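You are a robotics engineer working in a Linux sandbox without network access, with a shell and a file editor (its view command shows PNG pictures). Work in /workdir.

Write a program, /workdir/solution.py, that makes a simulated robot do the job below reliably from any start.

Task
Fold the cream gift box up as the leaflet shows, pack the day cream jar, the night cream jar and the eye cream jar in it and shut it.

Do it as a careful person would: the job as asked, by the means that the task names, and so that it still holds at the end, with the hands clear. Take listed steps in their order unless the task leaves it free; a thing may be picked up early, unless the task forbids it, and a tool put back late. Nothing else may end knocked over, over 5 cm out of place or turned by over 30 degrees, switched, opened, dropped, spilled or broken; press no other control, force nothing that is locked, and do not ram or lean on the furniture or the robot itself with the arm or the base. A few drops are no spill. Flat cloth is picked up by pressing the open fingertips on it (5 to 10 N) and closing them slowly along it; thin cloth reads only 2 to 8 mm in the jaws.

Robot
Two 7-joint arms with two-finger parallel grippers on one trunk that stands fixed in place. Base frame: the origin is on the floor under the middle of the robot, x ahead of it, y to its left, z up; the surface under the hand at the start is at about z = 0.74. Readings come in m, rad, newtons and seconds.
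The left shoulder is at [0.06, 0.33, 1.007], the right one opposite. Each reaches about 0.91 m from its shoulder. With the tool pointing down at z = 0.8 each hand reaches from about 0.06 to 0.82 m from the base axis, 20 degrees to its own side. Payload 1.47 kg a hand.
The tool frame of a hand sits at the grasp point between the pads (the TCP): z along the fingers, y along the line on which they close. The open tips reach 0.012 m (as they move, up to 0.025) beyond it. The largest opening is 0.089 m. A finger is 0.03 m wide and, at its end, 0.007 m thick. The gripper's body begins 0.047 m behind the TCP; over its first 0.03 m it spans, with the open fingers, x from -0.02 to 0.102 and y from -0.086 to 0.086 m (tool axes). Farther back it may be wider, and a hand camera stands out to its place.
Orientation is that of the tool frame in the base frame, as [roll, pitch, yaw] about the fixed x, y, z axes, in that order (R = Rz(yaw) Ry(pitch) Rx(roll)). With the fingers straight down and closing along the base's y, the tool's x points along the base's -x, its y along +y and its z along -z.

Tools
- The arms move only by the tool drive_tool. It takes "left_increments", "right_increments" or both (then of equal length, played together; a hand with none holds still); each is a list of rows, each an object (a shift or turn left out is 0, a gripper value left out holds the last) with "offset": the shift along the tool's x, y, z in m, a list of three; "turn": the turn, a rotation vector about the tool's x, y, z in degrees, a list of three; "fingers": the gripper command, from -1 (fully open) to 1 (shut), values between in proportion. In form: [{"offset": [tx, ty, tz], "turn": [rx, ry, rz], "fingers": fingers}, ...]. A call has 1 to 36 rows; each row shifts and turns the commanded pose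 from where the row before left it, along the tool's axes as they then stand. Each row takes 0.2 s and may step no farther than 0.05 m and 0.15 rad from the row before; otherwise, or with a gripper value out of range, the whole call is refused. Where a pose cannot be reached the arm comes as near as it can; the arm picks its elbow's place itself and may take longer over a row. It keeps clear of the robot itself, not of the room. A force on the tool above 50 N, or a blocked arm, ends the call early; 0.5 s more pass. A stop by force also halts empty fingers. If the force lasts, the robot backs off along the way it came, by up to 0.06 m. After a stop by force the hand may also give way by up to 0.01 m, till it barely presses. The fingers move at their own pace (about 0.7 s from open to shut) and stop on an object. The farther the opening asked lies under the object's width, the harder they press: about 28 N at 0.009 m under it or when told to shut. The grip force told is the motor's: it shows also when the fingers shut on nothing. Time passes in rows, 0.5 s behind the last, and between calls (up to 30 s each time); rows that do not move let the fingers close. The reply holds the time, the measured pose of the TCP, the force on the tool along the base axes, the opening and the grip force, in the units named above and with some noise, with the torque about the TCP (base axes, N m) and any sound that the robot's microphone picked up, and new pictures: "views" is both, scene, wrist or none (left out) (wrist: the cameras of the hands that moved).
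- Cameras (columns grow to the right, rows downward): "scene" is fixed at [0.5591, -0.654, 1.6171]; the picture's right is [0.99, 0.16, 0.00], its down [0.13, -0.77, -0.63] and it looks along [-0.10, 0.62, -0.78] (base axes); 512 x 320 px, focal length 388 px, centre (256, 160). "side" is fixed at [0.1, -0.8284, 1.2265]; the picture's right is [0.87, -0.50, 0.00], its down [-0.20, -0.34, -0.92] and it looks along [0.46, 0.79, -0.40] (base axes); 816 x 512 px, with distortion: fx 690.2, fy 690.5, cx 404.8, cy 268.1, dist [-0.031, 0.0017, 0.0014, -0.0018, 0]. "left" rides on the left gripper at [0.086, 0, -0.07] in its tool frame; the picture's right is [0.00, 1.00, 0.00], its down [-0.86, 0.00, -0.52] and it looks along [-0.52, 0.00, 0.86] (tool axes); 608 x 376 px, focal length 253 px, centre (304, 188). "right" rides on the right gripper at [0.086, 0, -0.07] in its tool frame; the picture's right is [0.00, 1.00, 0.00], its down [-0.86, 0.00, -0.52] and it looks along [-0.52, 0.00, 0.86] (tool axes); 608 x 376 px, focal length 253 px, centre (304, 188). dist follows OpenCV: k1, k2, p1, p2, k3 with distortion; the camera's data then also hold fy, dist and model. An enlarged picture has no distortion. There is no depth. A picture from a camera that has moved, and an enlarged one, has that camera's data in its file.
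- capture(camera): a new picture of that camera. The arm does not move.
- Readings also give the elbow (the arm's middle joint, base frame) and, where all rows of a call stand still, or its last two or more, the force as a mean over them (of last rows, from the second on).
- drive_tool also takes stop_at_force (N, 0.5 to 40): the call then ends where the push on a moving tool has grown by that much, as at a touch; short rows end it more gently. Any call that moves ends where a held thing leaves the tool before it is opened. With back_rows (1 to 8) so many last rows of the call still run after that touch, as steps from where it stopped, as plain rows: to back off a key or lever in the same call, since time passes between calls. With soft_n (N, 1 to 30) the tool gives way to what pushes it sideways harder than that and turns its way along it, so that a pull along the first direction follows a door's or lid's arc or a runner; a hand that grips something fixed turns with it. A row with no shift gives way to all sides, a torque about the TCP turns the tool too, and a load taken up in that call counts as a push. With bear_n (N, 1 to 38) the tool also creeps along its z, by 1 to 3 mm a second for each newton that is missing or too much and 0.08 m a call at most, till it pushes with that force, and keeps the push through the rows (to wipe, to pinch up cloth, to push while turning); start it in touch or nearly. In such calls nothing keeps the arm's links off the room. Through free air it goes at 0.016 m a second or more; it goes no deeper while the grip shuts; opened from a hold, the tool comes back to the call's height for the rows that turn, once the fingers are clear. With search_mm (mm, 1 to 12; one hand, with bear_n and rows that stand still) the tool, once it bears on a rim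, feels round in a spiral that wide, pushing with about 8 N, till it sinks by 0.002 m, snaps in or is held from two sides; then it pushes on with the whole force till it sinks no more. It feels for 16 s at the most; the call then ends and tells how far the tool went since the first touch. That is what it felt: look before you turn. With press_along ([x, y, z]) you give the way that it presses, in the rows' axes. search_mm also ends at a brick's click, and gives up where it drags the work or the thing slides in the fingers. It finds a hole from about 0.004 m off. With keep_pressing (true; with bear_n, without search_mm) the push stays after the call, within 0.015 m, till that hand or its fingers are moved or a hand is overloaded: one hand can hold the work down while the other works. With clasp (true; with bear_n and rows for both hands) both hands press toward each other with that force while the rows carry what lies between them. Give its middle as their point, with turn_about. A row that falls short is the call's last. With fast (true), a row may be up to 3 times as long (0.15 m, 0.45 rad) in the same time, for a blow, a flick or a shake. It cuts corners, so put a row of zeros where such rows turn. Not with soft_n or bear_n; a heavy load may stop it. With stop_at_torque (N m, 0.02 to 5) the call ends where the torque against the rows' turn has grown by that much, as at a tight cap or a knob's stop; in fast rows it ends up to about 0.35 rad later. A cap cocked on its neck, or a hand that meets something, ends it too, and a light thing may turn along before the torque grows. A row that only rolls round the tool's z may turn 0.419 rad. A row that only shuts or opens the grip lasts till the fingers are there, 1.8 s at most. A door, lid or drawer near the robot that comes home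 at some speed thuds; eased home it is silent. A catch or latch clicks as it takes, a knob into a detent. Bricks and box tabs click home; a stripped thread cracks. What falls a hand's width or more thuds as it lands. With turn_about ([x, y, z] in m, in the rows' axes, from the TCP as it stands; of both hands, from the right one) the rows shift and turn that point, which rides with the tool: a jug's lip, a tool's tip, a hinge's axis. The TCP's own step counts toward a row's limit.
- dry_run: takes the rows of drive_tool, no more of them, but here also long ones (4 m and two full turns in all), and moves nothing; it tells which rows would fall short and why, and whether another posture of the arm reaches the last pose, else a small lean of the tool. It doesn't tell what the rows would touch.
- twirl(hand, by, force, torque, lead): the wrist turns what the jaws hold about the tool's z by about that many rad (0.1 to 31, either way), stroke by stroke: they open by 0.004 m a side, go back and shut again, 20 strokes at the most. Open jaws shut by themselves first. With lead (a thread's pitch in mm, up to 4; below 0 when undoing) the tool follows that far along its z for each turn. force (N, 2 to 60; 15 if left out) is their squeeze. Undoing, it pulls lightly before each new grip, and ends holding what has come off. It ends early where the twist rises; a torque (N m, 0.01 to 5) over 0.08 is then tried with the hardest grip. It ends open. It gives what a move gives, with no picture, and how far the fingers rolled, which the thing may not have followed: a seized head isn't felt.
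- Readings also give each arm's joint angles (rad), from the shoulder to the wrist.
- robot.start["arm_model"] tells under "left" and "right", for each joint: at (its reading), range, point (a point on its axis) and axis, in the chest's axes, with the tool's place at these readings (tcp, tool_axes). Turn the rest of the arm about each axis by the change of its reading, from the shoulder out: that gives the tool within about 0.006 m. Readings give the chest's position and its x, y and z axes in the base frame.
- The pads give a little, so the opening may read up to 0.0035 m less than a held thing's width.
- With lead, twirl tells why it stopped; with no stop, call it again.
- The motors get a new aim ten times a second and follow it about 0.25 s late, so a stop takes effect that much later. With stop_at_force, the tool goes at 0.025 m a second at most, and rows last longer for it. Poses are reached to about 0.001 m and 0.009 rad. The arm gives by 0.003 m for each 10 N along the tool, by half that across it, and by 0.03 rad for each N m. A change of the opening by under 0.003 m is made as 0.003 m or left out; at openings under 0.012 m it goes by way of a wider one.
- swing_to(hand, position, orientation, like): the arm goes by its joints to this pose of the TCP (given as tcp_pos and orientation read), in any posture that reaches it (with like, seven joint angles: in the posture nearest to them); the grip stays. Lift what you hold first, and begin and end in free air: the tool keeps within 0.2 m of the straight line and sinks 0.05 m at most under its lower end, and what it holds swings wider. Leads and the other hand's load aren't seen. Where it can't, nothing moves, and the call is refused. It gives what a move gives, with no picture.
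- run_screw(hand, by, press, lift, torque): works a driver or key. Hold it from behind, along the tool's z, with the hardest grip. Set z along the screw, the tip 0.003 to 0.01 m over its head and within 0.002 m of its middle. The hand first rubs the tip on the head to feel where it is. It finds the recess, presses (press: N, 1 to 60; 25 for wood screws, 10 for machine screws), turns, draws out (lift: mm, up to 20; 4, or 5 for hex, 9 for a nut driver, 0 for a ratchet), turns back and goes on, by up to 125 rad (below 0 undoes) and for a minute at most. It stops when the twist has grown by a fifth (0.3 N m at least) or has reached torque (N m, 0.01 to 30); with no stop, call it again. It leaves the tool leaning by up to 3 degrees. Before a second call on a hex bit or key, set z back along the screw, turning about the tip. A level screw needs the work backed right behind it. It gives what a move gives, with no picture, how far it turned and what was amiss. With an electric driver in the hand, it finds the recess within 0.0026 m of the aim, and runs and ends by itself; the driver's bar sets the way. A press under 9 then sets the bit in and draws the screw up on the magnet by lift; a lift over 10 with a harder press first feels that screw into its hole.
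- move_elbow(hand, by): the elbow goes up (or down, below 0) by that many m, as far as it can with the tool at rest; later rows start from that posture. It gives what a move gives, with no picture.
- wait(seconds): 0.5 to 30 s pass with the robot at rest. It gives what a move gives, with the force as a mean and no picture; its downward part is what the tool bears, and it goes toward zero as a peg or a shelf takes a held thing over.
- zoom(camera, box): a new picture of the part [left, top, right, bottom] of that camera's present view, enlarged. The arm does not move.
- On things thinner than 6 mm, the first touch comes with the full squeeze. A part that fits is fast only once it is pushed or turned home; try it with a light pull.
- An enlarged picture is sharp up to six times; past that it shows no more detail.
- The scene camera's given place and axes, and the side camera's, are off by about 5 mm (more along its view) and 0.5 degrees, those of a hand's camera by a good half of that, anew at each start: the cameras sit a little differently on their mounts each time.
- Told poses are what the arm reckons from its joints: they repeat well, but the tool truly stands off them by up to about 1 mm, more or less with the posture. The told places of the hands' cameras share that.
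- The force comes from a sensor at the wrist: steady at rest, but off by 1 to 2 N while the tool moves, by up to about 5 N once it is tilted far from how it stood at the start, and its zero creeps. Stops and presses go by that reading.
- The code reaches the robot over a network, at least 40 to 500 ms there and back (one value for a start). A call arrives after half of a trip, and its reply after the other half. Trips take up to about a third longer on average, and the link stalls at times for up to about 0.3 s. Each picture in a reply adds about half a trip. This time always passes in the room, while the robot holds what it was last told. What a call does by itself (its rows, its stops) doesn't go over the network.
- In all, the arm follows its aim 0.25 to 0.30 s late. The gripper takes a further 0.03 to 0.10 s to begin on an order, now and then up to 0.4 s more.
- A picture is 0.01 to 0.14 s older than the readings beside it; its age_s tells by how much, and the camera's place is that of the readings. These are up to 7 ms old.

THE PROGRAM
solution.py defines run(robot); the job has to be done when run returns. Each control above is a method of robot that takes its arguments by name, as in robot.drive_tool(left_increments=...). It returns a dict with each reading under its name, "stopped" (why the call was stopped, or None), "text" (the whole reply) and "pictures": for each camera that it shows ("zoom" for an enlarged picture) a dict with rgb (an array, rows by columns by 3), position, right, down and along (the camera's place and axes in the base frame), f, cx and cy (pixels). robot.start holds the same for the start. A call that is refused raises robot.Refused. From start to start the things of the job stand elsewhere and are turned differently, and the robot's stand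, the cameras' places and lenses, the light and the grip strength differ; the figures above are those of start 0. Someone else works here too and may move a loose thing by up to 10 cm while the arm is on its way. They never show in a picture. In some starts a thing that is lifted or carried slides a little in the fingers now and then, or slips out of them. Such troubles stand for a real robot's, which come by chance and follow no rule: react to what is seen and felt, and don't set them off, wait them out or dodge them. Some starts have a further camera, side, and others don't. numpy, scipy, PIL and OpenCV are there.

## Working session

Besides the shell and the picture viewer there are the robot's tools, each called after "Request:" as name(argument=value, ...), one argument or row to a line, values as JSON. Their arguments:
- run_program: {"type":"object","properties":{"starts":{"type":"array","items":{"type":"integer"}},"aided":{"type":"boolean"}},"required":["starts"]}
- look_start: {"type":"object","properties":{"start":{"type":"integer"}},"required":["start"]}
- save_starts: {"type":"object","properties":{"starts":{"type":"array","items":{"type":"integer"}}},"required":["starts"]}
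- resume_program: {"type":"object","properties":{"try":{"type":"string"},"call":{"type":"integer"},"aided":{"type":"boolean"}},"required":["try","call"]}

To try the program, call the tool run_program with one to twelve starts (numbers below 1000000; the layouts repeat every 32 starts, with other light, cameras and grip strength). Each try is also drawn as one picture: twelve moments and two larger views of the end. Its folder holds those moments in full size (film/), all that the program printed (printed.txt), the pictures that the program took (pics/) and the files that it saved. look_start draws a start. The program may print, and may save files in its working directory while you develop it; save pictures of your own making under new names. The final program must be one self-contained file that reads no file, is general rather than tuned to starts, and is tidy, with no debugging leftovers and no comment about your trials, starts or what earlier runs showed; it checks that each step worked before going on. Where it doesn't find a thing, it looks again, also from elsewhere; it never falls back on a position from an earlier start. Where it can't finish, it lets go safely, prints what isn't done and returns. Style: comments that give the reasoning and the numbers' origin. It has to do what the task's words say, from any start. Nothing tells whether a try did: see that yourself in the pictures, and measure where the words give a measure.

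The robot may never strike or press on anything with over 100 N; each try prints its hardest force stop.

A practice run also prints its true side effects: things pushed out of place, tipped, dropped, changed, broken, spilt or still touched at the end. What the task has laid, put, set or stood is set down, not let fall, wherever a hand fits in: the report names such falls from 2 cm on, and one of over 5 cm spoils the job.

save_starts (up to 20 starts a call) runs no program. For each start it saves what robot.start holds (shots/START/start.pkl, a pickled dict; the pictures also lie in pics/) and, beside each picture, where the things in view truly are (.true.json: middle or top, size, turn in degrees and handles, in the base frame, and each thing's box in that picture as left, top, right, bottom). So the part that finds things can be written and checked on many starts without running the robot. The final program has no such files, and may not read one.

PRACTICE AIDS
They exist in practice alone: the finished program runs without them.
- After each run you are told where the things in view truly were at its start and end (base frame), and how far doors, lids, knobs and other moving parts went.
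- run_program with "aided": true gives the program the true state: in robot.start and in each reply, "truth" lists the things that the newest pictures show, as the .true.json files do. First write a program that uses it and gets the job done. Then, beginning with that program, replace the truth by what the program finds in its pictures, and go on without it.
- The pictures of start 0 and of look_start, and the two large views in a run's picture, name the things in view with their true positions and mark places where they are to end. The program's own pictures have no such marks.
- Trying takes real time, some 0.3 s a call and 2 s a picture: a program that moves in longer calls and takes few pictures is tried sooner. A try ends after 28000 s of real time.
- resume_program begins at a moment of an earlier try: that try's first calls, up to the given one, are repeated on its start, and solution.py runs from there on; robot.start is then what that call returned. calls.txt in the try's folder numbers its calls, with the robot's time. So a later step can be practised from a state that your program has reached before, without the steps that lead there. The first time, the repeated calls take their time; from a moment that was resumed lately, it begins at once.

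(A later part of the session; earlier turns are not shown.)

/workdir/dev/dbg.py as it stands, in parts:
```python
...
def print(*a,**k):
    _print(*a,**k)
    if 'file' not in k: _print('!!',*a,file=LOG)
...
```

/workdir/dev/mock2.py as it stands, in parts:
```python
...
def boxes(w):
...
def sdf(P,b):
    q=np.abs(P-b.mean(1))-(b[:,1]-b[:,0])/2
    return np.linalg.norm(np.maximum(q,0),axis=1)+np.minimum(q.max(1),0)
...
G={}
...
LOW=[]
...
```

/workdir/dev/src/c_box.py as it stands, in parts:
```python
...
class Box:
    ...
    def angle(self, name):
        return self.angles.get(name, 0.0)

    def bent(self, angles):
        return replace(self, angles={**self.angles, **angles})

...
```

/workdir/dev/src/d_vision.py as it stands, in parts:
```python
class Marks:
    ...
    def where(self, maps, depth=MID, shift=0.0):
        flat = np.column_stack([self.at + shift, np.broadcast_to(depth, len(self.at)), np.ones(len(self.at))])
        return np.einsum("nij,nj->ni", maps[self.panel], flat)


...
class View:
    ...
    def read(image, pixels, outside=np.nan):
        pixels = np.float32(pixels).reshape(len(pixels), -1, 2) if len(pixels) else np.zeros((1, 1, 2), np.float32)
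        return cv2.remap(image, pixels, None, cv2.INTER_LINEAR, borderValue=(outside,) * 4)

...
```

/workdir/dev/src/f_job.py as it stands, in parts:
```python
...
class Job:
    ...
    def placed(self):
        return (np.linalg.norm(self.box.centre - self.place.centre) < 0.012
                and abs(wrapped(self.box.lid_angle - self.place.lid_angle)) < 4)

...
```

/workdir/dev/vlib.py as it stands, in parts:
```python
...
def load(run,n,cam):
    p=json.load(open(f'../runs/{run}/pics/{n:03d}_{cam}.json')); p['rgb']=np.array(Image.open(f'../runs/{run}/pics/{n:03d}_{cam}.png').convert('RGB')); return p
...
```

```bash
cd /workdir/dev; python3 sumlog.py 045; cat ../runs/045_start10/log.txt | cut -c1-230
```

```text
045_start10 looks {1: 2, 5: 6} minagree (0.97, 3) off 0.6 -2.4 end ['[489.1  40.2] -86.5'] | edge 0.254 | <1>[34] moved eye cream jar [0.389, -0.161, 0.752] [0.361, -0.179, 0.752] 90.0 0 | <1>[36] moved eye cream jar [0.349, -0.186, 0.752] [0.308, -0.212, 0.752] 90.0 0 | <5>[169] STOP stopped in row 5 (right hand): the force on the tool passed its limit at 50 N (the readings are from after the stop); the commanded pose is | <5>!! Starting this step anew: stopped in row 5 (right hand): the force on the tool passed its limit at 50 N (the readings are from after the stop); the  | <5>[187] STOP stopped in row 4 (right hand): the force on the tool passed its limit at 50 N (the readings are from after the stop); the commanded pose is | <5>!! Starting this step anew: stopped in row 4 (right hand): the force on the tool passed its limit at 50 N (the readings are from after the stop); the  | <5>!! Stopped, because it wouldn't come right. Not done: fold in the back ears; fold up the front wall; roll the front wall over the ears; seat its tabs;
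045_start11 looks {1: 2, 14: 6, 15: 2} minagree (0.86, 15) off 1.2 -1.4 2.5 1.5 -0.9 0.1 end ['[520.  -71.7] 89.5'] | edge 0.354 | <7>[198] unmoved? agree 0.84 d 1.4 | click@8 | <14>[410] moved cream gift box [0.526, -0.036, 0.742] [0.49, -0.129, 0.742] -10.0 0 | <14>shoved to [ 490. -130.] 80.0 | <14>[423] unmoved? agree 0.12 d 25.9 | <14>!! Starting this step anew: the box has been moved | <14>[443] moved cream gift box [0.49, -0.129, 0.742] [0.52, -0.039, 0.741] 0.0 0 | <14>[464] moved day cream jar [0.647, 0.002, 0.771] [0.467, -0.036, 0.804] 50.0 0 | <14>[466] moved day cream jar [0.467, -0.037, 0.804] [0.468, -0.037, 0.755] 50.0 0 | <14>[487] moved night cream jar [0.518, -0.145, 0.771] [0.518, -0.037, 0.804] 130.0 0 | <14>[489] moved night cream jar [0.518, -0.037, 0.805] [0.518, -0.037, 0.755] 130.0 0 | <14>[502] moved eye cream jar [0.558, -0.355, 0.752] [0.534, -0.33, 0.752] 133.0 0 | <14>[504] moved eye cream jar [0.521, -0.317, 0.752] [0.503, -0.298, 0.752] 134.0 0 | <14>!! Starting this step anew: the eye cream jar isn't in the fingers | <14>[526] moved eye cream jar [0.57, -0.146, 0.769] [0.57, -0.038, 0.803] 134.0 0 | <14>[528] moved eye cream jar [0.569, -0.038, 0.804] [0.569, -0.038, 0.755] 134.0 0 | <15>[554] moved cream gift box [0.52, -0.04, 0.741] [0.52, -0.069, 0.741] 0.0 0 | <15>[554] moved day cream jar [0.468, -0.038, 0.755] [0.468, -0.066, 0.755] 50.0 0 | <15>[554] moved night cream jar [0.519, -0.038, 0.755] [0.519, -0.066, 0.755] 130.0 0 | <15>[554] moved eye cream jar [0.57, -0.039, 0.755] [0.57, -0.068, 0.755] 134.0 0 | shut?False77.5,0.97227 | shut?True88.0,0.961802
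045_start16 looks {1: 2, 14: 5, 15: 3} minagree (0.98, 3) off 0.4 -1.2 0.6 1.5 -0.7 1.6 end ['[520.4  69.9] -89.6'] | edge 0.354 | click@8 | <13>[346] unmoved? agree 0.89 d 4.0 | <14>[385] moved cream gift box [0.526, 0.044, 0.742] [0.49, 0.129, 0.742] 170.0 0 | <14>shoved to [490. 130.] -100.0 | <14>[398] unmoved? agree 0.00 d 0.0 | <14>!! Starting this step anew: the box has been moved | <14>[418] moved cream gift box [0.49, 0.131, 0.742] [0.52, 0.04, 0.742] -180.0 0 | <14>[439] moved day cream jar [0.468, 0.147, 0.77] [0.468, 0.039, 0.804] 101.0 0 | <14>[441] moved day cream jar [0.468, 0.039, 0.804] [0.469, 0.039, 0.755] 101.0 0 | <14>[462] moved night cream jar [0.647, 0.004, 0.783] [0.518, 0.041, 0.804] -3.0 0 | <14>[464] moved night cream jar [0.518, 0.041, 0.804] [0.519, 0.041, 0.755] -3.0 0 | <14>[485] moved eye cream jar [0.647, 0.003, 0.769] [0.571, 0.04, 0.804] -88.0 0 | <14>[487] moved eye cream jar [0.571, 0.041, 0.804] [0.572, 0.04, 0.755] -88.0 0 | <15>[513] moved cream gift box [0.521, 0.041, 0.741] [0.521, 0.066, 0.741] -180.0 0 | <15>[513] moved day cream jar [0.469, 0.04, 0.755] [0.469, 0.065, 0.755] 101.0 0 | <15>[513] moved night cream jar [0.519, 0.042, 0.755] [0.519, 0.067, 0.755] -3.0 0 | <15>[513] moved eye cream jar [0.572, 0.041, 0.755] [0.573, 0.067, 0.755] -87.0 0 | shut?False83.5,0.96618 | shut?False86.5,0.96659 | shut?True89.5,0.960289
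045_start17 looks {1: 2, 14: 5, 15: 2} minagree (0.97, 3) off -0.1 -2.2 2.7 0.4 0.2 0.1 end ['[520.5 -64. ] 89.6'] | edge 0.354 | click@7 | <14>[365] moved cream gift box [0.521, -0.039, 0.742] [0.489, -0.128, 0.742] -10.0 0 | <14>shoved to [ 490. -130.] 80.0 | <14>[378] unmoved? agree 0.11 d 27.7 | <14>!! Starting this step anew: the box has been moved | <14>[398] moved cream gift box [0.489, -0.129, 0.742] [0.519, -0.04, 0.742] 0.0 0 | <14>[419] moved day cream jar [0.646, -0.001, 0.77] [0.466, -0.037, 0.804] -115.0 0 | <14>[421] moved day cream jar [0.466, -0.037, 0.804] [0.466, -0.038, 0.755] -115.0 0 | <14>[442] moved night cream jar [0.519, -0.145, 0.769] [0.52, -0.039, 0.805] -150.0 0 | <14>[444] moved night cream jar [0.52, -0.038, 0.804] [0.52, -0.038, 0.755] -150.0 0 | <14>[465] moved eye cream jar [0.57, -0.144, 0.77] [0.57, -0.036, 0.804] 165.0 0 | <14>[467] moved eye cream jar [0.57, -0.036, 0.804] [0.571, -0.037, 0.755] 165.0 0 | <15>[493] moved cream gift box [0.519, -0.041, 0.741] [0.52, -0.064, 0.741] -1.0 0 | <15>[493] moved day cream jar [0.466, -0.038, 0.755] [0.466, -0.062, 0.755] -115.0 0 | <15>[493] moved night cream jar [0.52, -0.039, 0.755] [0.52, -0.063, 0.755] -151.0 0 | <15>[493] moved eye cream jar [0.571, -0.037, 0.755] [0.572, -0.061, 0.755] 165.0 0 | shut?False84.5,0.96442 | shut?True88.0,0.955927
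== 0 find the blank and the jars
[13] t=17 survey at [467.7  13. ] -174.3 err [0.6 0.4] 0.0
  edge 0.2549999999999999 place [485.  40.] side -1 {'day': array([-0.6, -0.6]), 'night': array([-0.6, -0.1]), 'eye': array([-0.5, -0.3])}
== 1 lay the blank square
  [23] picked day w=41.5 head 0.0 [ 0.4 -0.5]
  [24] moved day cream jar [0.596, 0.217, 0.752] [0.609, 0.236, 0.769] -9.0 0
  [26] STOP stopped in row 5 (left hand): the force on the tool changed by as much as was asked; the commanded pose now lies on the row's line, as far along as the tool got
  [34] moved eye cream jar [0.389, -0.161, 0.752] [0.361, -0.179, 0.752] 90.0 0
  [36] moved eye cream jar [0.349, -0.186, 0.752] [0.308, -0.212, 0.752] 90.0 0
  [50] picked eye w=42.0 head 0.0 [-0.1  0.1]
  [51] moved eye cream jar [0.308, -0.213, 0.752] [0.331, -0.216, 0.77] 90.0 0
  [53] STOP stopped in row 5 (right hand): the force on the tool changed by as much as was asked; the commanded pose now lies on the row's line, as far along as the tool got
[60] t=80 look at [467.3  13. ] -174.4 agree 1.00 err [0.5 0.7] 0.0
  [73] moved cream gift box [0.468, 0.013, 0.742] [0.488, 0.041, 0.743] 177.0 0
[80] t=112 look at [485.2  40.4] -89.5 agree 1.00 err [-0.4  0.9] 0.0
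== 2 fold up the far side
  [94] off 0.6
[104] t=171 look at [485.7  39.9] -89.1 agree 0.99 err [-0.4  1.4] -0.2 fs=83(83)
== 3 fold up the near side
  [118] off -2.4
[128] t=228 look at [487.6  40.5] -89.3 agree 0.97 err [-0.2  0.8] -0.3 nfe=-10(0)
== 4 fold in the front ears
[153] t=272 look at [488.6  41.1] -89.3 agree 0.99 err [-0.1  1. ] 0.2 fs=80(80) ffe=86(86) nfe=89(88)
== 5 fold in the back ears
  [169] STOP stopped in row 5 (right hand): the force on the tool passed its limit at 50 N (the readings are from after the stop); the commanded pose is now the measured one
!! Starting this step anew: stopped in row 5 (right hand): the force on the tool passed its limit at 50 N (the readings are from after the stop); the commanded pose is now the measured one
[177] t=312 look at [487.2  40.3] -86.8 agree 1.00 err [-0.1  1.2] -0.1 fbe=86(88)
  [187] STOP stopped in row 4 (right hand): the force on the tool passed its limit at 50 N (the readings are from after the stop); the commanded pose is now the measured one
!! Starting this step anew: stopped in row 4 (right hand): the force on the tool passed its limit at 50 N (the readings are from after the stop); the commanded pose is now the measured one
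[194] t=338 look at [487.3  40.4] -86.5 agree 0.99 err [-0.4  1.2] 0.0
[213] t=370 look at [488.1  41.4] -86.3 agree 1.00 err [-0.4  0.9] 0.1
[232] t=400 look at [488.3  41.1] -86.3 agree 1.00 err [-0.4  1.2] 0.1
[251] t=431 look at [488.6  40.9] -86.5 agree 1.00 err [-0.1  0.8] -0.2
[270] t=462 look at [489.1  40.2] -86.5 agree 1.00 err [-0.4  1.1] -0.1
!! Stopped, because it wouldn't come right. Not done: fold in the back ears; fold up the front wall; roll the front wall over the ears; seat its tabs; fold up the back wall; fold the far lid wing; fold the near lid wing; fold the 
```

View /workdir/runs/045_start10/film.png

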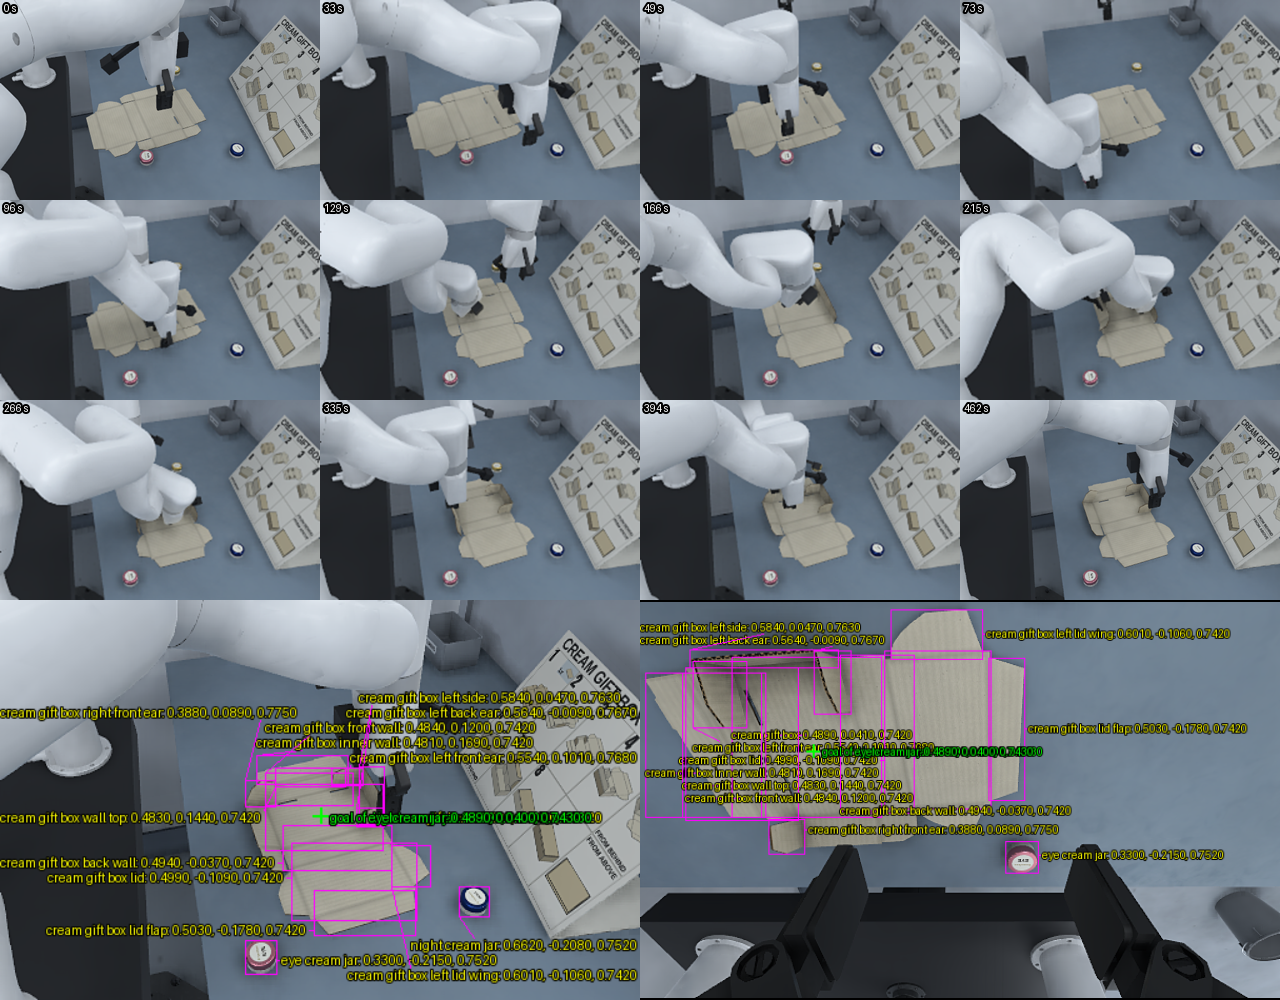

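```bash
cd /workdir/dev; python3 - <<'E'
import pickle
for n in (104,128,153,177,194,213):
    S=pickle.load(open(f'../runs/045_start10/state{n}.pkl','rb')); print(n,{k:round(float(v)) for k,v in S['box']['angles'].items()})
E
sed -n 150,190p ../runs/045_start10/calls.txt | cut -c1-200; cat ../runs/045_start10/joints.txt | sed -n 14,24p; ls ../runs/045_start10/pics | sed -n 20,60p | tr '\n' ' '
```

```text
104 {'far side': 83}
128 {'far side': 83, 'near side': 85}
153 {'far side': 80, 'near side': 78, 'far front ear': 86, 'near front ear': 88}
177 {'far side': 79, 'near side': 69, 'far front ear': 86, 'near front ear': 88, 'far back ear': 88, 'near back ear': 0}
194 {'far side': 79, 'near side': 70, 'far front ear': 86, 'near front ear': 88, 'far back ear': 86, 'near back ear': 0}
213 {'far side': 79, 'near side': 29, 'far front ear': 86, 'near front ear': 88, 'far back ear': 88, 'near back ear': 0}
150 270.7 s drive_tool
151 271.6 s drive_tool
152 271.7 s capture
153 271.9 s capture
154 276.2 s drive_tool
155 278.0 s drive_tool
156 279.5 s drive_tool
157 280.6 s drive_tool
158 281.7 s wait
159 281.8 s capture
160 282.0 s capture
161 284.0 s drive_tool
162 286.8 s drive_tool
163 288.3 s drive_tool
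164 292.8 s drive_tool
165 295.3 s drive_tool
166 296.7 s drive_tool
167 299.2 s drive_tool
168 300.4 s drive_tool
169 302.1 s drive_tool
170 303.8 s drive_tool
171 304.8 s drive_tool
172 306.6 s drive_tool
173 308.5 s drive_tool
174 310.3 s drive_tool
175 312.0 s drive_tool
176 312.1 s capture
177 312.3 s capture
178 316.5 s drive_tool
179 318.1 s drive_tool
180 320.2 s drive_tool
181 321.3 s drive_tool
182 322.4 s wait
183 322.6 s capture
184 322.8 s capture
185 325.5 s drive_tool
186 328.2 s drive_tool
187 329.6 s drive_tool
188 331.3 s drive_tool
189 333.0 s drive_tool
190 335.0 s drive_tool
143 l [365. 117. 910.] h1 [ 1.2 -0.5 -0.7  2.5 -0.2  0.9  0.7] el128 d1
151 l [515. 170. 955.] h0 [ 1.5  0.1 -1.2  2.   0.1  1.1  0.3] el130 d1 r [ 515. -130.  955.] h0 [ 0.3  0.1  0.1  1.9 -0.   1.1  0.4] el129 d1
156 l [488.  76. 910.] h1 [ 1.9 -0.2 -1.6  2.3  0.5  0.7  0. ] el129 d1 r [611. -35. 910.] h1 [0.3 0.5 0.2 1.5 0.1 1.1 0.4] el124 d1
168 r [368. -38. 910.] h1 [ 0.3 -0.2  0.3  2.4  0.3  0.8  0.5] el130 d1
175 l [515. 170. 955.] h0 [ 1.5  0.1 -1.2  2.   0.1  1.1  0.3] el130 d1 r [ 515. -130.  955.] h0 [ 0.2  0.1  0.2  1.9 -0.   1.1  0.4] el129 d2
180 l [485.  75. 910.] h3 [ 1.9 -0.3 -1.5  2.3  0.4  0.7  0.1] el129 d1 r [370. -44. 910.] h3 [ 0.3 -0.2  0.3  2.4  0.3  0.9  0.4] el130 d1
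192 l [515. 170. 955.] h0 [ 1.5  0.1 -1.2  2.   0.1  1.1  0.3] el130 d2 r [ 515. -130.  955.] h0 [ 0.2  0.1  0.2  1.9 -0.   1.1  0.4] el129 d2
197 l [485.  75. 910.] h3 [ 1.9 -0.3 -1.5  2.3  0.4  0.6  0.1] el129 d1 r [371. -45. 910.] h3 [ 0.3 -0.2  0.4  2.4  0.3  0.9  0.4] el130 d2
211 l [515. 170. 955.] h0 [ 1.5  0.1 -1.2  2.   0.1  1.1  0.3] el130 d1 r [ 515. -130.  955.] h0 [ 0.2  0.1  0.2  1.9 -0.   1.1  0.4] el129 d1
216 l [486.  76. 910.] h4 [ 1.9 -0.3 -1.5  2.3  0.4  0.6  0.2] el129 d1 r [372. -44. 910.] h4 [ 0.3 -0.2  0.3  2.4  0.3  0.9  0.4] el130 d1
230 l [515. 170. 955.] h0 [ 1.5  0.1 -1.3  2.   0.2  1.1  0.2] el129 d1 r [ 515. -130.  955.] h0 [ 0.2  0.1  0.2  1.9 -0.   1.1  0.4] el129 d1
015_right.png 022_left.json 022_left.png 024_left.json 024_left.png 040_right.json 040_right.png 042_right.json 042_right.png 048_right.json 048_right.png 054_right.json 054_right.png 056_right.json 056_right.png 071_left.json 071_left.png 072_right.json 072_right.png 079_left.json 079_left.png 080_right.json 080_right.png 096_left.json 096_left.png 097_right.json 097_right.png 104_right.json 104_right.png 105_left.json 105_left.png 125_left.json 125_left.png 126_right.json 126_right.png 133_right.json 133_right.png 134_left.json 134_left.png 154_left.json 154_left.png 
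```

```bash
cd /workdir/dev; cat mock2.py; cat mock.py | head -70; grep -h "shut?" ../runs/034*/log.txt | cut -c1-60
```

```text
"""Kinematic mock: runs ../solution.py (dev build) and prints clearances."""
import numpy as np, sys, math, itertools, runpy
from scipy.spatial.transform import Rotation as Rot
def tl(w): return float(np.interp(w,[0,22,44,60,75,88.8],[24.3,24.7,23.5,20.8,17.0,12.3]))
def boxes(w):
    t=tl(w); B={}
    for s in(1,-1):
        def Y(a,b): return sorted((s*a,s*b))
        B[f'plate{s}']=((-15,15),Y(w/2,w/2+6.3),(t-40,t))
        B[f'rib{s}']=((-7.5,7.5),Y(w/2,w/2+13.5),(t-40,t-8.5))
        B[f'carrier{s}']=((-10,10),Y(w/2+3,w/2+22),(t-54,t-38))
        B[f'carrier2{s}']=((-10,10),Y(w/2+10,w/2+33),(t-68,t-52))
        B[f'knuckle{s}']=((-14,14),Y(20,max(51,w/2+42)),(-95,t-68))
    B['body']=((-25,36),(-51,51),(-110,-46)); B['top']=((-38,38),(-38,38),(-150,-110))
    B['cam']=((70,102),(-16,16),(-86,-54)); B['brack']=((30,75),(-6,6),(-108,-78)); B['block']=((-53,-32),(-15,15),(-113,-75))
    B['wrist']=((-42,42),(-42,42),(-290,-150))
    return {k:np.array(v,float) for k,v in B.items()}
def edgepts(b,d=7):
    P=[]
    for ax in range(3):
        o=[i for i in range(3) if i!=ax]; n=max(2,int((b[ax,1]-b[ax,0])/d)+1)
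        for i,j in itertools.product((0,1),(0,1)):
            q=np.zeros((n,3)); q[:,ax]=np.linspace(*b[ax],n); q[:,o[0]]=b[o[0],i]; q[:,o[1]]=b[o[1],j]; P.append(q)
    return np.vstack(P)
def sdf(P,b):
    q=np.abs(P-b.mean(1))-(b[:,1]-b[:,0])/2
def handdist(A,B):
    best=(1e9,)
    for (pa,Ra,wa),(pb,Rb,wb),flip in((A,B,0),(B,A,1)):
        ba=boxes(wa); names=[];P=[]
        for k,b in ba.items(): e=edgepts(b,12); P.append(e); names+=[k]*len(e)
        P=((np.vstack(P)@Ra.T+pa*1000)-pb*1000)@Rb
        for k,b in boxes(wb).items():
            d=sdf(P,b); i=d.argmin()
            if d[i]<best[0]: best=(d[i],)+((names[i],k) if not flip else (k,names[i]))
    return best

import pickle,glob,cv2
G={}
exec(''.join(open(f).read() for f in sorted(glob.glob('/workdir/dev/src/*.py'))),G)
class Refused(Exception): pass
LOW=[]
class Mock:
    Refused=Refused
    def __init__(s):
        s.n=0; s.t=0; s.job=None; s.tag=''; s.worst={}; s.grip={'left':None,'right':None}
        s.H={h:[np.array([0.56,0.2*k,1.0]),np.diag([1.,-1,-1]),88.8] for h,k in(('left',1),('right',-1))}
        s.start=s.rep()
    def rep(s):
        r={'stopped':None,'text':'heard: click' if 'seat' in s.tag else '','pictures':{'left':0,'right':0},'time_s':s.t}
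        for h,(p,R,w) in s.H.items():
            if w==30 or abs(w-30)<1e-6: w=41
            if w<1e-6 and any(k in s.tag for k in('back wall','tray down','seat')): w=10
            r[h+'_tcp_pos']=p.copy(); r[h+'_orientation']=Rot.from_matrix(R).as_euler('xyz'); r[h+'_width']=w/1000; r[h+'_force']=[0,0,0]; r[h+'_joint angles']=[.25,.15,0,1.9,0,1.7,.25]
        return r
    def drive_tool(s,left_increments=None,right_increments=None,**kw):
        s.n+=1; rows={'left':left_increments,'right':right_increments}; n=len(left_increments or right_increments); assert n<=36
        box=s.job.box; CP=G['BORDER'].where(box.placed())*1000; CN=[list(G['PANELS'])[i] for i in G['BORDER'].panel]
        W=s.worst.setdefault(s.tag,{'hands':(1e9,),'table':(1e9,),'card':(1e9,),'reach':(0,),'head':(0,)})
        for i in range(n):
            for h,rs in rows.items():
                if not rs: continue
                r=rs[i]; p,R,w=s.H[h]; tn=np.radians(r['turn'])
                assert np.linalg.norm(r['offset'])<=0.05 and np.linalg.norm(tn)<=0.15,(s.tag,s.n,r)
                s.H[h]=p,R,w=[p+R@r['offset'],R@Rot.from_rotvec(tn).as_matrix(),(1-r['fingers'])*44.4 if 'fingers' in r else w]
                wr=p-R[:,2]*.247; W['reach']=min(W['reach'],(-1000*np.linalg.norm(wr-[0.06,0.33 if h=='left' else -0.33,1.007]),h,str(s.n)))
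                for k,b in boxes(w).items():
                    C=np.array(list(itertools.product(*b)))@R.T+p*1000
                    if s.job.placed() and 'pack' not in s.tag and 'lay' not in s.tag: LOW.extend(s.job.place.local(c/1000) for c in C[C[:,2]<740+32])
                    if k[:3] in('pla','rib') and 'pack' not in s.tag: continue
                    if k[:3] not in('pla','rib'): W['table']=min(W['table'],(C[:,2].min()-740,h,k))
                    d=sdf((CP-p*1000)@R,b); j=d.argmin(); W['card']=min(W['card'],(d[j]-1.5,h,k,CN[j],str(s.n)))
            if np.linalg.norm(s.H['left'][0]-s.H['right'][0])<.3: W['hands']=min(W['hands'],handdist(s.H['left'],s.H['right'])+(str(s.n),))
        s.t+=0.2*n+0.8
        return s.rep()
    def wait(s,seconds): s.n+=1; s.t+=seconds; return s.rep()
    def capture(s,camera): s.n+=1; return s.rep()
    def swing_to(s,**k): return s.rep()
Job=G['Job']; Box=G['Box']; GRID=G['GRID']
Job.views=lambda s,*h:[]
G['fit']=lambda v,b,*a,**k:b; G['agreement']=lambda v,b:1.0; G['lid_angle_by_print']=lambda v,b:(90,1)
G['find_jar']=lambda v,n,near=None,span=None:near if near is not None else JOB[0].jars[n]
JOB=[0]
REST={'side':80,'ear':87,'wing':90,'flap':72}
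def measure(views,box,doubtful,chain=()):
    if 'tilt' in doubtful and box.angle('tilt')>40: return box.bent({'tilt':47})
    return box.bent({d:v for d in doubtful for k,v in REST.items() if d.endswith(k)})
G['recognise']=measure
import os
for kv in os.environ.get('SET','').split(): k,v=kv.split('='); G[k]=float(v)
def play(s,upto=99,quiet=False):
    c,a,jars,e,room=pickle.load(open('/workdir/dev/maps.pkl','rb'))[s]
    m=Mock(); job=m.job=JOB[0]=Job(m); B=G['Bench'].__new__(G['Bench']); B.edge=e
    B.room=G['distances']((room==0)&(GRID[...,0]>0.68)&(abs(GRID[...,1])<0.33)|(abs(GRID[...,1])>0.6)|(GRID[...,0]>0.95))
    job.box=Box(c,a,1 if a>0 else -1); job.bench=B; job.jars=dict(jars); job.place=G['workplace'](B,job.box.side)
    for what,step in list(job.steps())[1:upto]:
        m.tag=what; step()
        if what in m.worst: print(s,f'{what[:22]:22s} t={m.t:.0f}',' | '.join(f'{k} {abs(v[0]) if k=="reach" else v[0]:.0f} '+'/'.join(v[1:]) for k,v in m.worst[what].items() if k!='head' and v[0]<1e8))
    return m
if __name__=='__main__':
    upto=int(sys.argv[1])
    for s in sys.argv[2:]: play(int(s),upto)
    if LOW: print(cv2.approxPolyDP(cv2.convexHull(np.float32(LOW)),4,True)[:,0].round().tolist())
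"""Kinematic mock: runs ../solution.py (dev build) and prints clearances."""
import numpy as np, sys, math, itertools, runpy
from scipy.spatial.transform import Rotation as Rot
def tl(w): return float(np.interp(w,[0,22,44,60,75,88.8],[24.3,24.7,23.5,20.8,17.0,12.3]))
def boxes(w):
    t=tl(w); B={}
    for s in(1,-1):
        def Y(a,b): return sorted((s*a,s*b))
        B[f'plate{s}']=((-15,15),Y(w/2,w/2+6.3),(t-40,t))
        B[f'rib{s}']=((-7.5,7.5),Y(w/2,w/2+13.5),(t-40,t-8.5))
        B[f'carrier{s}']=((-10,10),Y(w/2+3,w/2+22),(t-54,t-38))
        B[f'carrier2{s}']=((-10,10),Y(w/2+10,w/2+33),(t-68,t-52))
        B[f'knuckle{s}']=((-14,14),Y(20,max(51,w/2+42)),(-95,t-68))
    B['body']=((-25,36),(-51,51),(-110,-46)); B['top']=((-38,38),(-38,38),(-150,-110))
    B['cam']=((70,102),(-16,16),(-86,-54)); B['brack']=((30,75),(-6,6),(-108,-78)); B['block']=((-53,-32),(-15,15),(-113,-75))
    B['wrist']=((-42,42),(-42,42),(-290,-150))
    return {k:np.array(v,float) for k,v in B.items()}
def edgepts(b,d=7):
    P=[]
    for ax in range(3):
        o=[i for i in range(3) if i!=ax]; n=max(2,int((b[ax,1]-b[ax,0])/d)+1)
        for i,j in itertools.product((0,1),(0,1)):
            q=np.zeros((n,3)); q[:,ax]=np.linspace(*b[ax],n); q[:,o[0]]=b[o[0],i]; q[:,o[1]]=b[o[1],j]; P.append(q)
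    return np.vstack(P)
def sdf(P,b):
    q=np.abs(P-b.mean(1))-(b[:,1]-b[:,0])/2
def handdist(A,B):
    best=(1e9,)
    for (pa,Ra,wa),(pb,Rb,wb),flip in((A,B,0),(B,A,1)):
        ba=boxes(wa); names=[];P=[]
        for k,b in ba.items(): e=edgepts(b,12); P.append(e); names+=[k]*len(e)
        P=((np.vstack(P)@Ra.T+pa*1000)-pb*1000)@Rb
        for k,b in boxes(wb).items():
            d=sdf(P,b); i=d.argmin()
            if d[i]<best[0]: best=(d[i],)+((names[i],k) if not flip else (k,names[i]))
    return best
class Refused(Exception): pass
class Mock:
    Refused=Refused
    def __init__(s,G,centre=(0.55,0.0),yaw=0):
        s.G=G; s.n=0; s.t=0; s.centre=centre; s.yaw=yaw; s.angles={}; s.verbose=False
        s.H={h:[np.array([0.42,0.18*k,1.05]),np.diag([-1.,1,-1]),88.8] for h,k in(('left',1),('right',-1))}
        s.start=s.rep()
    def rep(s):
        r={'stopped':None,'text':'','pictures':{},'time_s':s.t}
        for h,(p,R,w) in s.H.items():
            r[h+'_tcp_pos']=p.copy(); r[h+'_orientation']=Rot.from_matrix(R).as_euler('xyz'); r[h+'_width']=w/1000; r[h+'_force']=[0,0,0]; r[h+'_joint angles']=[0]*7
        r['truth']=[{'name':'cream gift box','centre':[*s.centre,0.741],'yaw':s.yaw,'tilt':0}]
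        return r
    def card(s):
        import cv2
        G=s.G; st=G['Station'](s.centre,G['wrapped'](s.yaw+90),1 if G['wrapped'](s.yaw+90)>0 else -1); M=G['folded'](s.angles); P=[];N=[]
        for k,(_,_,_,o) in G['PANELS'].items():
            o=np.array(o,float)
            for a,b in zip(o,np.roll(o,-1,0)):
                for t in np.linspace(0,1,int(np.linalg.norm(b-a)/5)+2):
                    q=M[k]@np.r_[a+(b-a)*t,1.45,1]; P.append(st.point(*q[:3])*1000); N.append(k)
        return np.array(P),N
    def drive_tool(s,left_increments=None,right_increments=None,**kw):
        s.n+=1; rows={'left':left_increments,'right':right_increments}; n=len(left_increments or right_increments); assert n<=36
        best=(1e9,); low=(1e9,); cb=(1e9,); reach=0; CP,CN=s.card()
        for i in range(n):
            for h,rs in rows.items():
                if not rs: continue
                r=rs[i]; p,R,w=s.H[h]; tn=np.radians(r['turn'])
                assert np.linalg.norm(r['offset'])<=0.05 and np.linalg.norm(tn)<=0.15,(s.n,r)
                s.H[h]=p,R,w=[p+R@r['offset'],R@Rot.from_rotvec(tn).as_matrix(),(1-r['fingers'])*44.4 if 'fingers' in r else w]
                reach=max(reach,np.linalg.norm((p-R[:,2]*.247)[:2]-[0.06,0.33 if h=='left' else -0.33]))
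                for k,b in boxes(w).items():
  shut? True (np.float64(91.0), np.float32(0.9424044))
  shut? True (np.float64(91.0), np.float32(0.91798806))
  shut? True (np.float64(89.5), np.float32(0.95644677))
  shut? True (np.float64(92.0), np.float32(0.94492954))
  shut? True (np.float64(89.5), np.float32(0.78959084))
  shut? True (np.float64(90.5), np.float32(0.96113324))
```

```bash
cd /workdir/dev; python3 - <<'E'
s=open('mock2.py').read()
s=s.replace("""                wr=p-R[:,2]*.247;""","""                dz=(s.H[h][0]-p0)*1000
                if DOWN and dz[2]<-2 and -dz[2]>np.linalg.norm(dz[:2]):
                    for var in VARS:
                        b2=box.bent({k2:(v if k2.endswith('side') or box.angle(k2)==0 or not k2.endswith('ear') else box.angle(k2)) for k,v in var.items() for k2 in G['PANELS'] if k2.endswith(k) and (box.angle(k2)>20 or k=='ear' and box.angle(k2.split()[0]+' side')>20) and box.angle('front')<84})
                        P2=G['BORDER'].where(b2.placed())*1000; up=P2[:,2]>748
                        if not up.any(): continue
                        for k,b in boxes(w).items():
                            d=np.where(up,sdf((P2-p*1000)@R,b),1e9); j=d.argmin()
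                            if d[j]<DOWN: DW[(s.tag,s.n,h)]=min(DW.get((s.tag,s.n,h),(1e9,)),(round(d[j]-1.5,1),k,CN[j],str(var)))
                wr=p-R[:,2]*.247;""").replace("r=rs[i]; p,R,w=s.H[h]; tn=np.radians(r['turn'])\n                assert np.linalg.norm(r['offset'])<=0.05 and np.linalg.norm(tn)<=0.15,(s.tag","r=rs[i]; p,R,w=s.H[h]; p0=p; tn=np.radians(r['turn'])\n                assert np.linalg.norm(r['offset'])<=0.05 and np.linalg.norm(tn)<=0.15,(s.tag")
s=s.replace("LOW=[]","LOW=[]; DW={}; import os; DOWN=float(os.environ.get('DOWN',0)); VARS=[{},{'side':70,'ear':-14},{'side':88,'ear':-14}]")
s=s.replace("    if LOW:","    for k,v in DW.items(): print(k,v)\n    if LOW:")
open('mock2.py','w').write(s)
E
DOWN=12 python3 mock2.py 99 46 2>&1 | cut -c1-200 | grep "^("
```

```text
('fold in the front ears', 107, 'right') (np.float64(-4.2), 'plate1', 'far front ear', "{'side': 70, 'ear': -14}")
('fold in the front ears', 113, 'right') (np.float64(-4.2), 'plate1', 'near front ear', "{'side': 70, 'ear': -14}")
('fold in the back ears', 128, 'left') (np.float64(-3.3), 'plate-1', 'far back ear', "{'side': 70, 'ear': -14}")
('fold in the back ears', 134, 'left') (np.float64(-3.3), 'plate-1', 'near back ear', "{'side': 70, 'ear': -14}")
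('roll the front wall over the ears', 175, 'right') (np.float64(6.6), 'plate-1', 'inner', "{'side': 70, 'ear': -14}")
('roll the front wall over the ears', 177, 'right') (np.float64(-8.3), 'carrier21', 'inner', "{'side': 70, 'ear': -14}")
('roll the front wall over the ears', 178, 'right') (np.float64(7.4), 'knuckle1', 'inner', "{'side': 70, 'ear': -14}")
('set the tray down', 297, 'left') (np.float64(-12.4), 'knuckle-1', 'front', "{'side': 70, 'ear': -14}")
('pack the three jars', 315, 'left') (np.float64(3.1), 'carrier1', 'rim', "{'side': 70, 'ear': -14}")
('pack the three jars', 332, 'right') (np.float64(3.1), 'carrier1', 'rim', "{'side': 70, 'ear': -14}")
('pack the three jars', 349, 'right') (np.float64(3.1), 'carrier1', 'rim', "{'side': 70, 'ear': -14}")
('shut the lid', 360, 'right') (np.float64(0.2), 'plate1', 'front', "{'side': 70, 'ear': -14}")
('shut the lid', 366, 'left') (np.float64(-27.9), 'body', 'flap', "{'side': 70, 'ear': -14}")
('shut the lid', 368, 'right') (np.float64(2.3), 'rib1', 'rim', "{'side': 70, 'ear': -14}")
('shut the lid', 370, 'left') (np.float64(-8.6), 'body', 'flap', "{'side': 70, 'ear': -14}")
```

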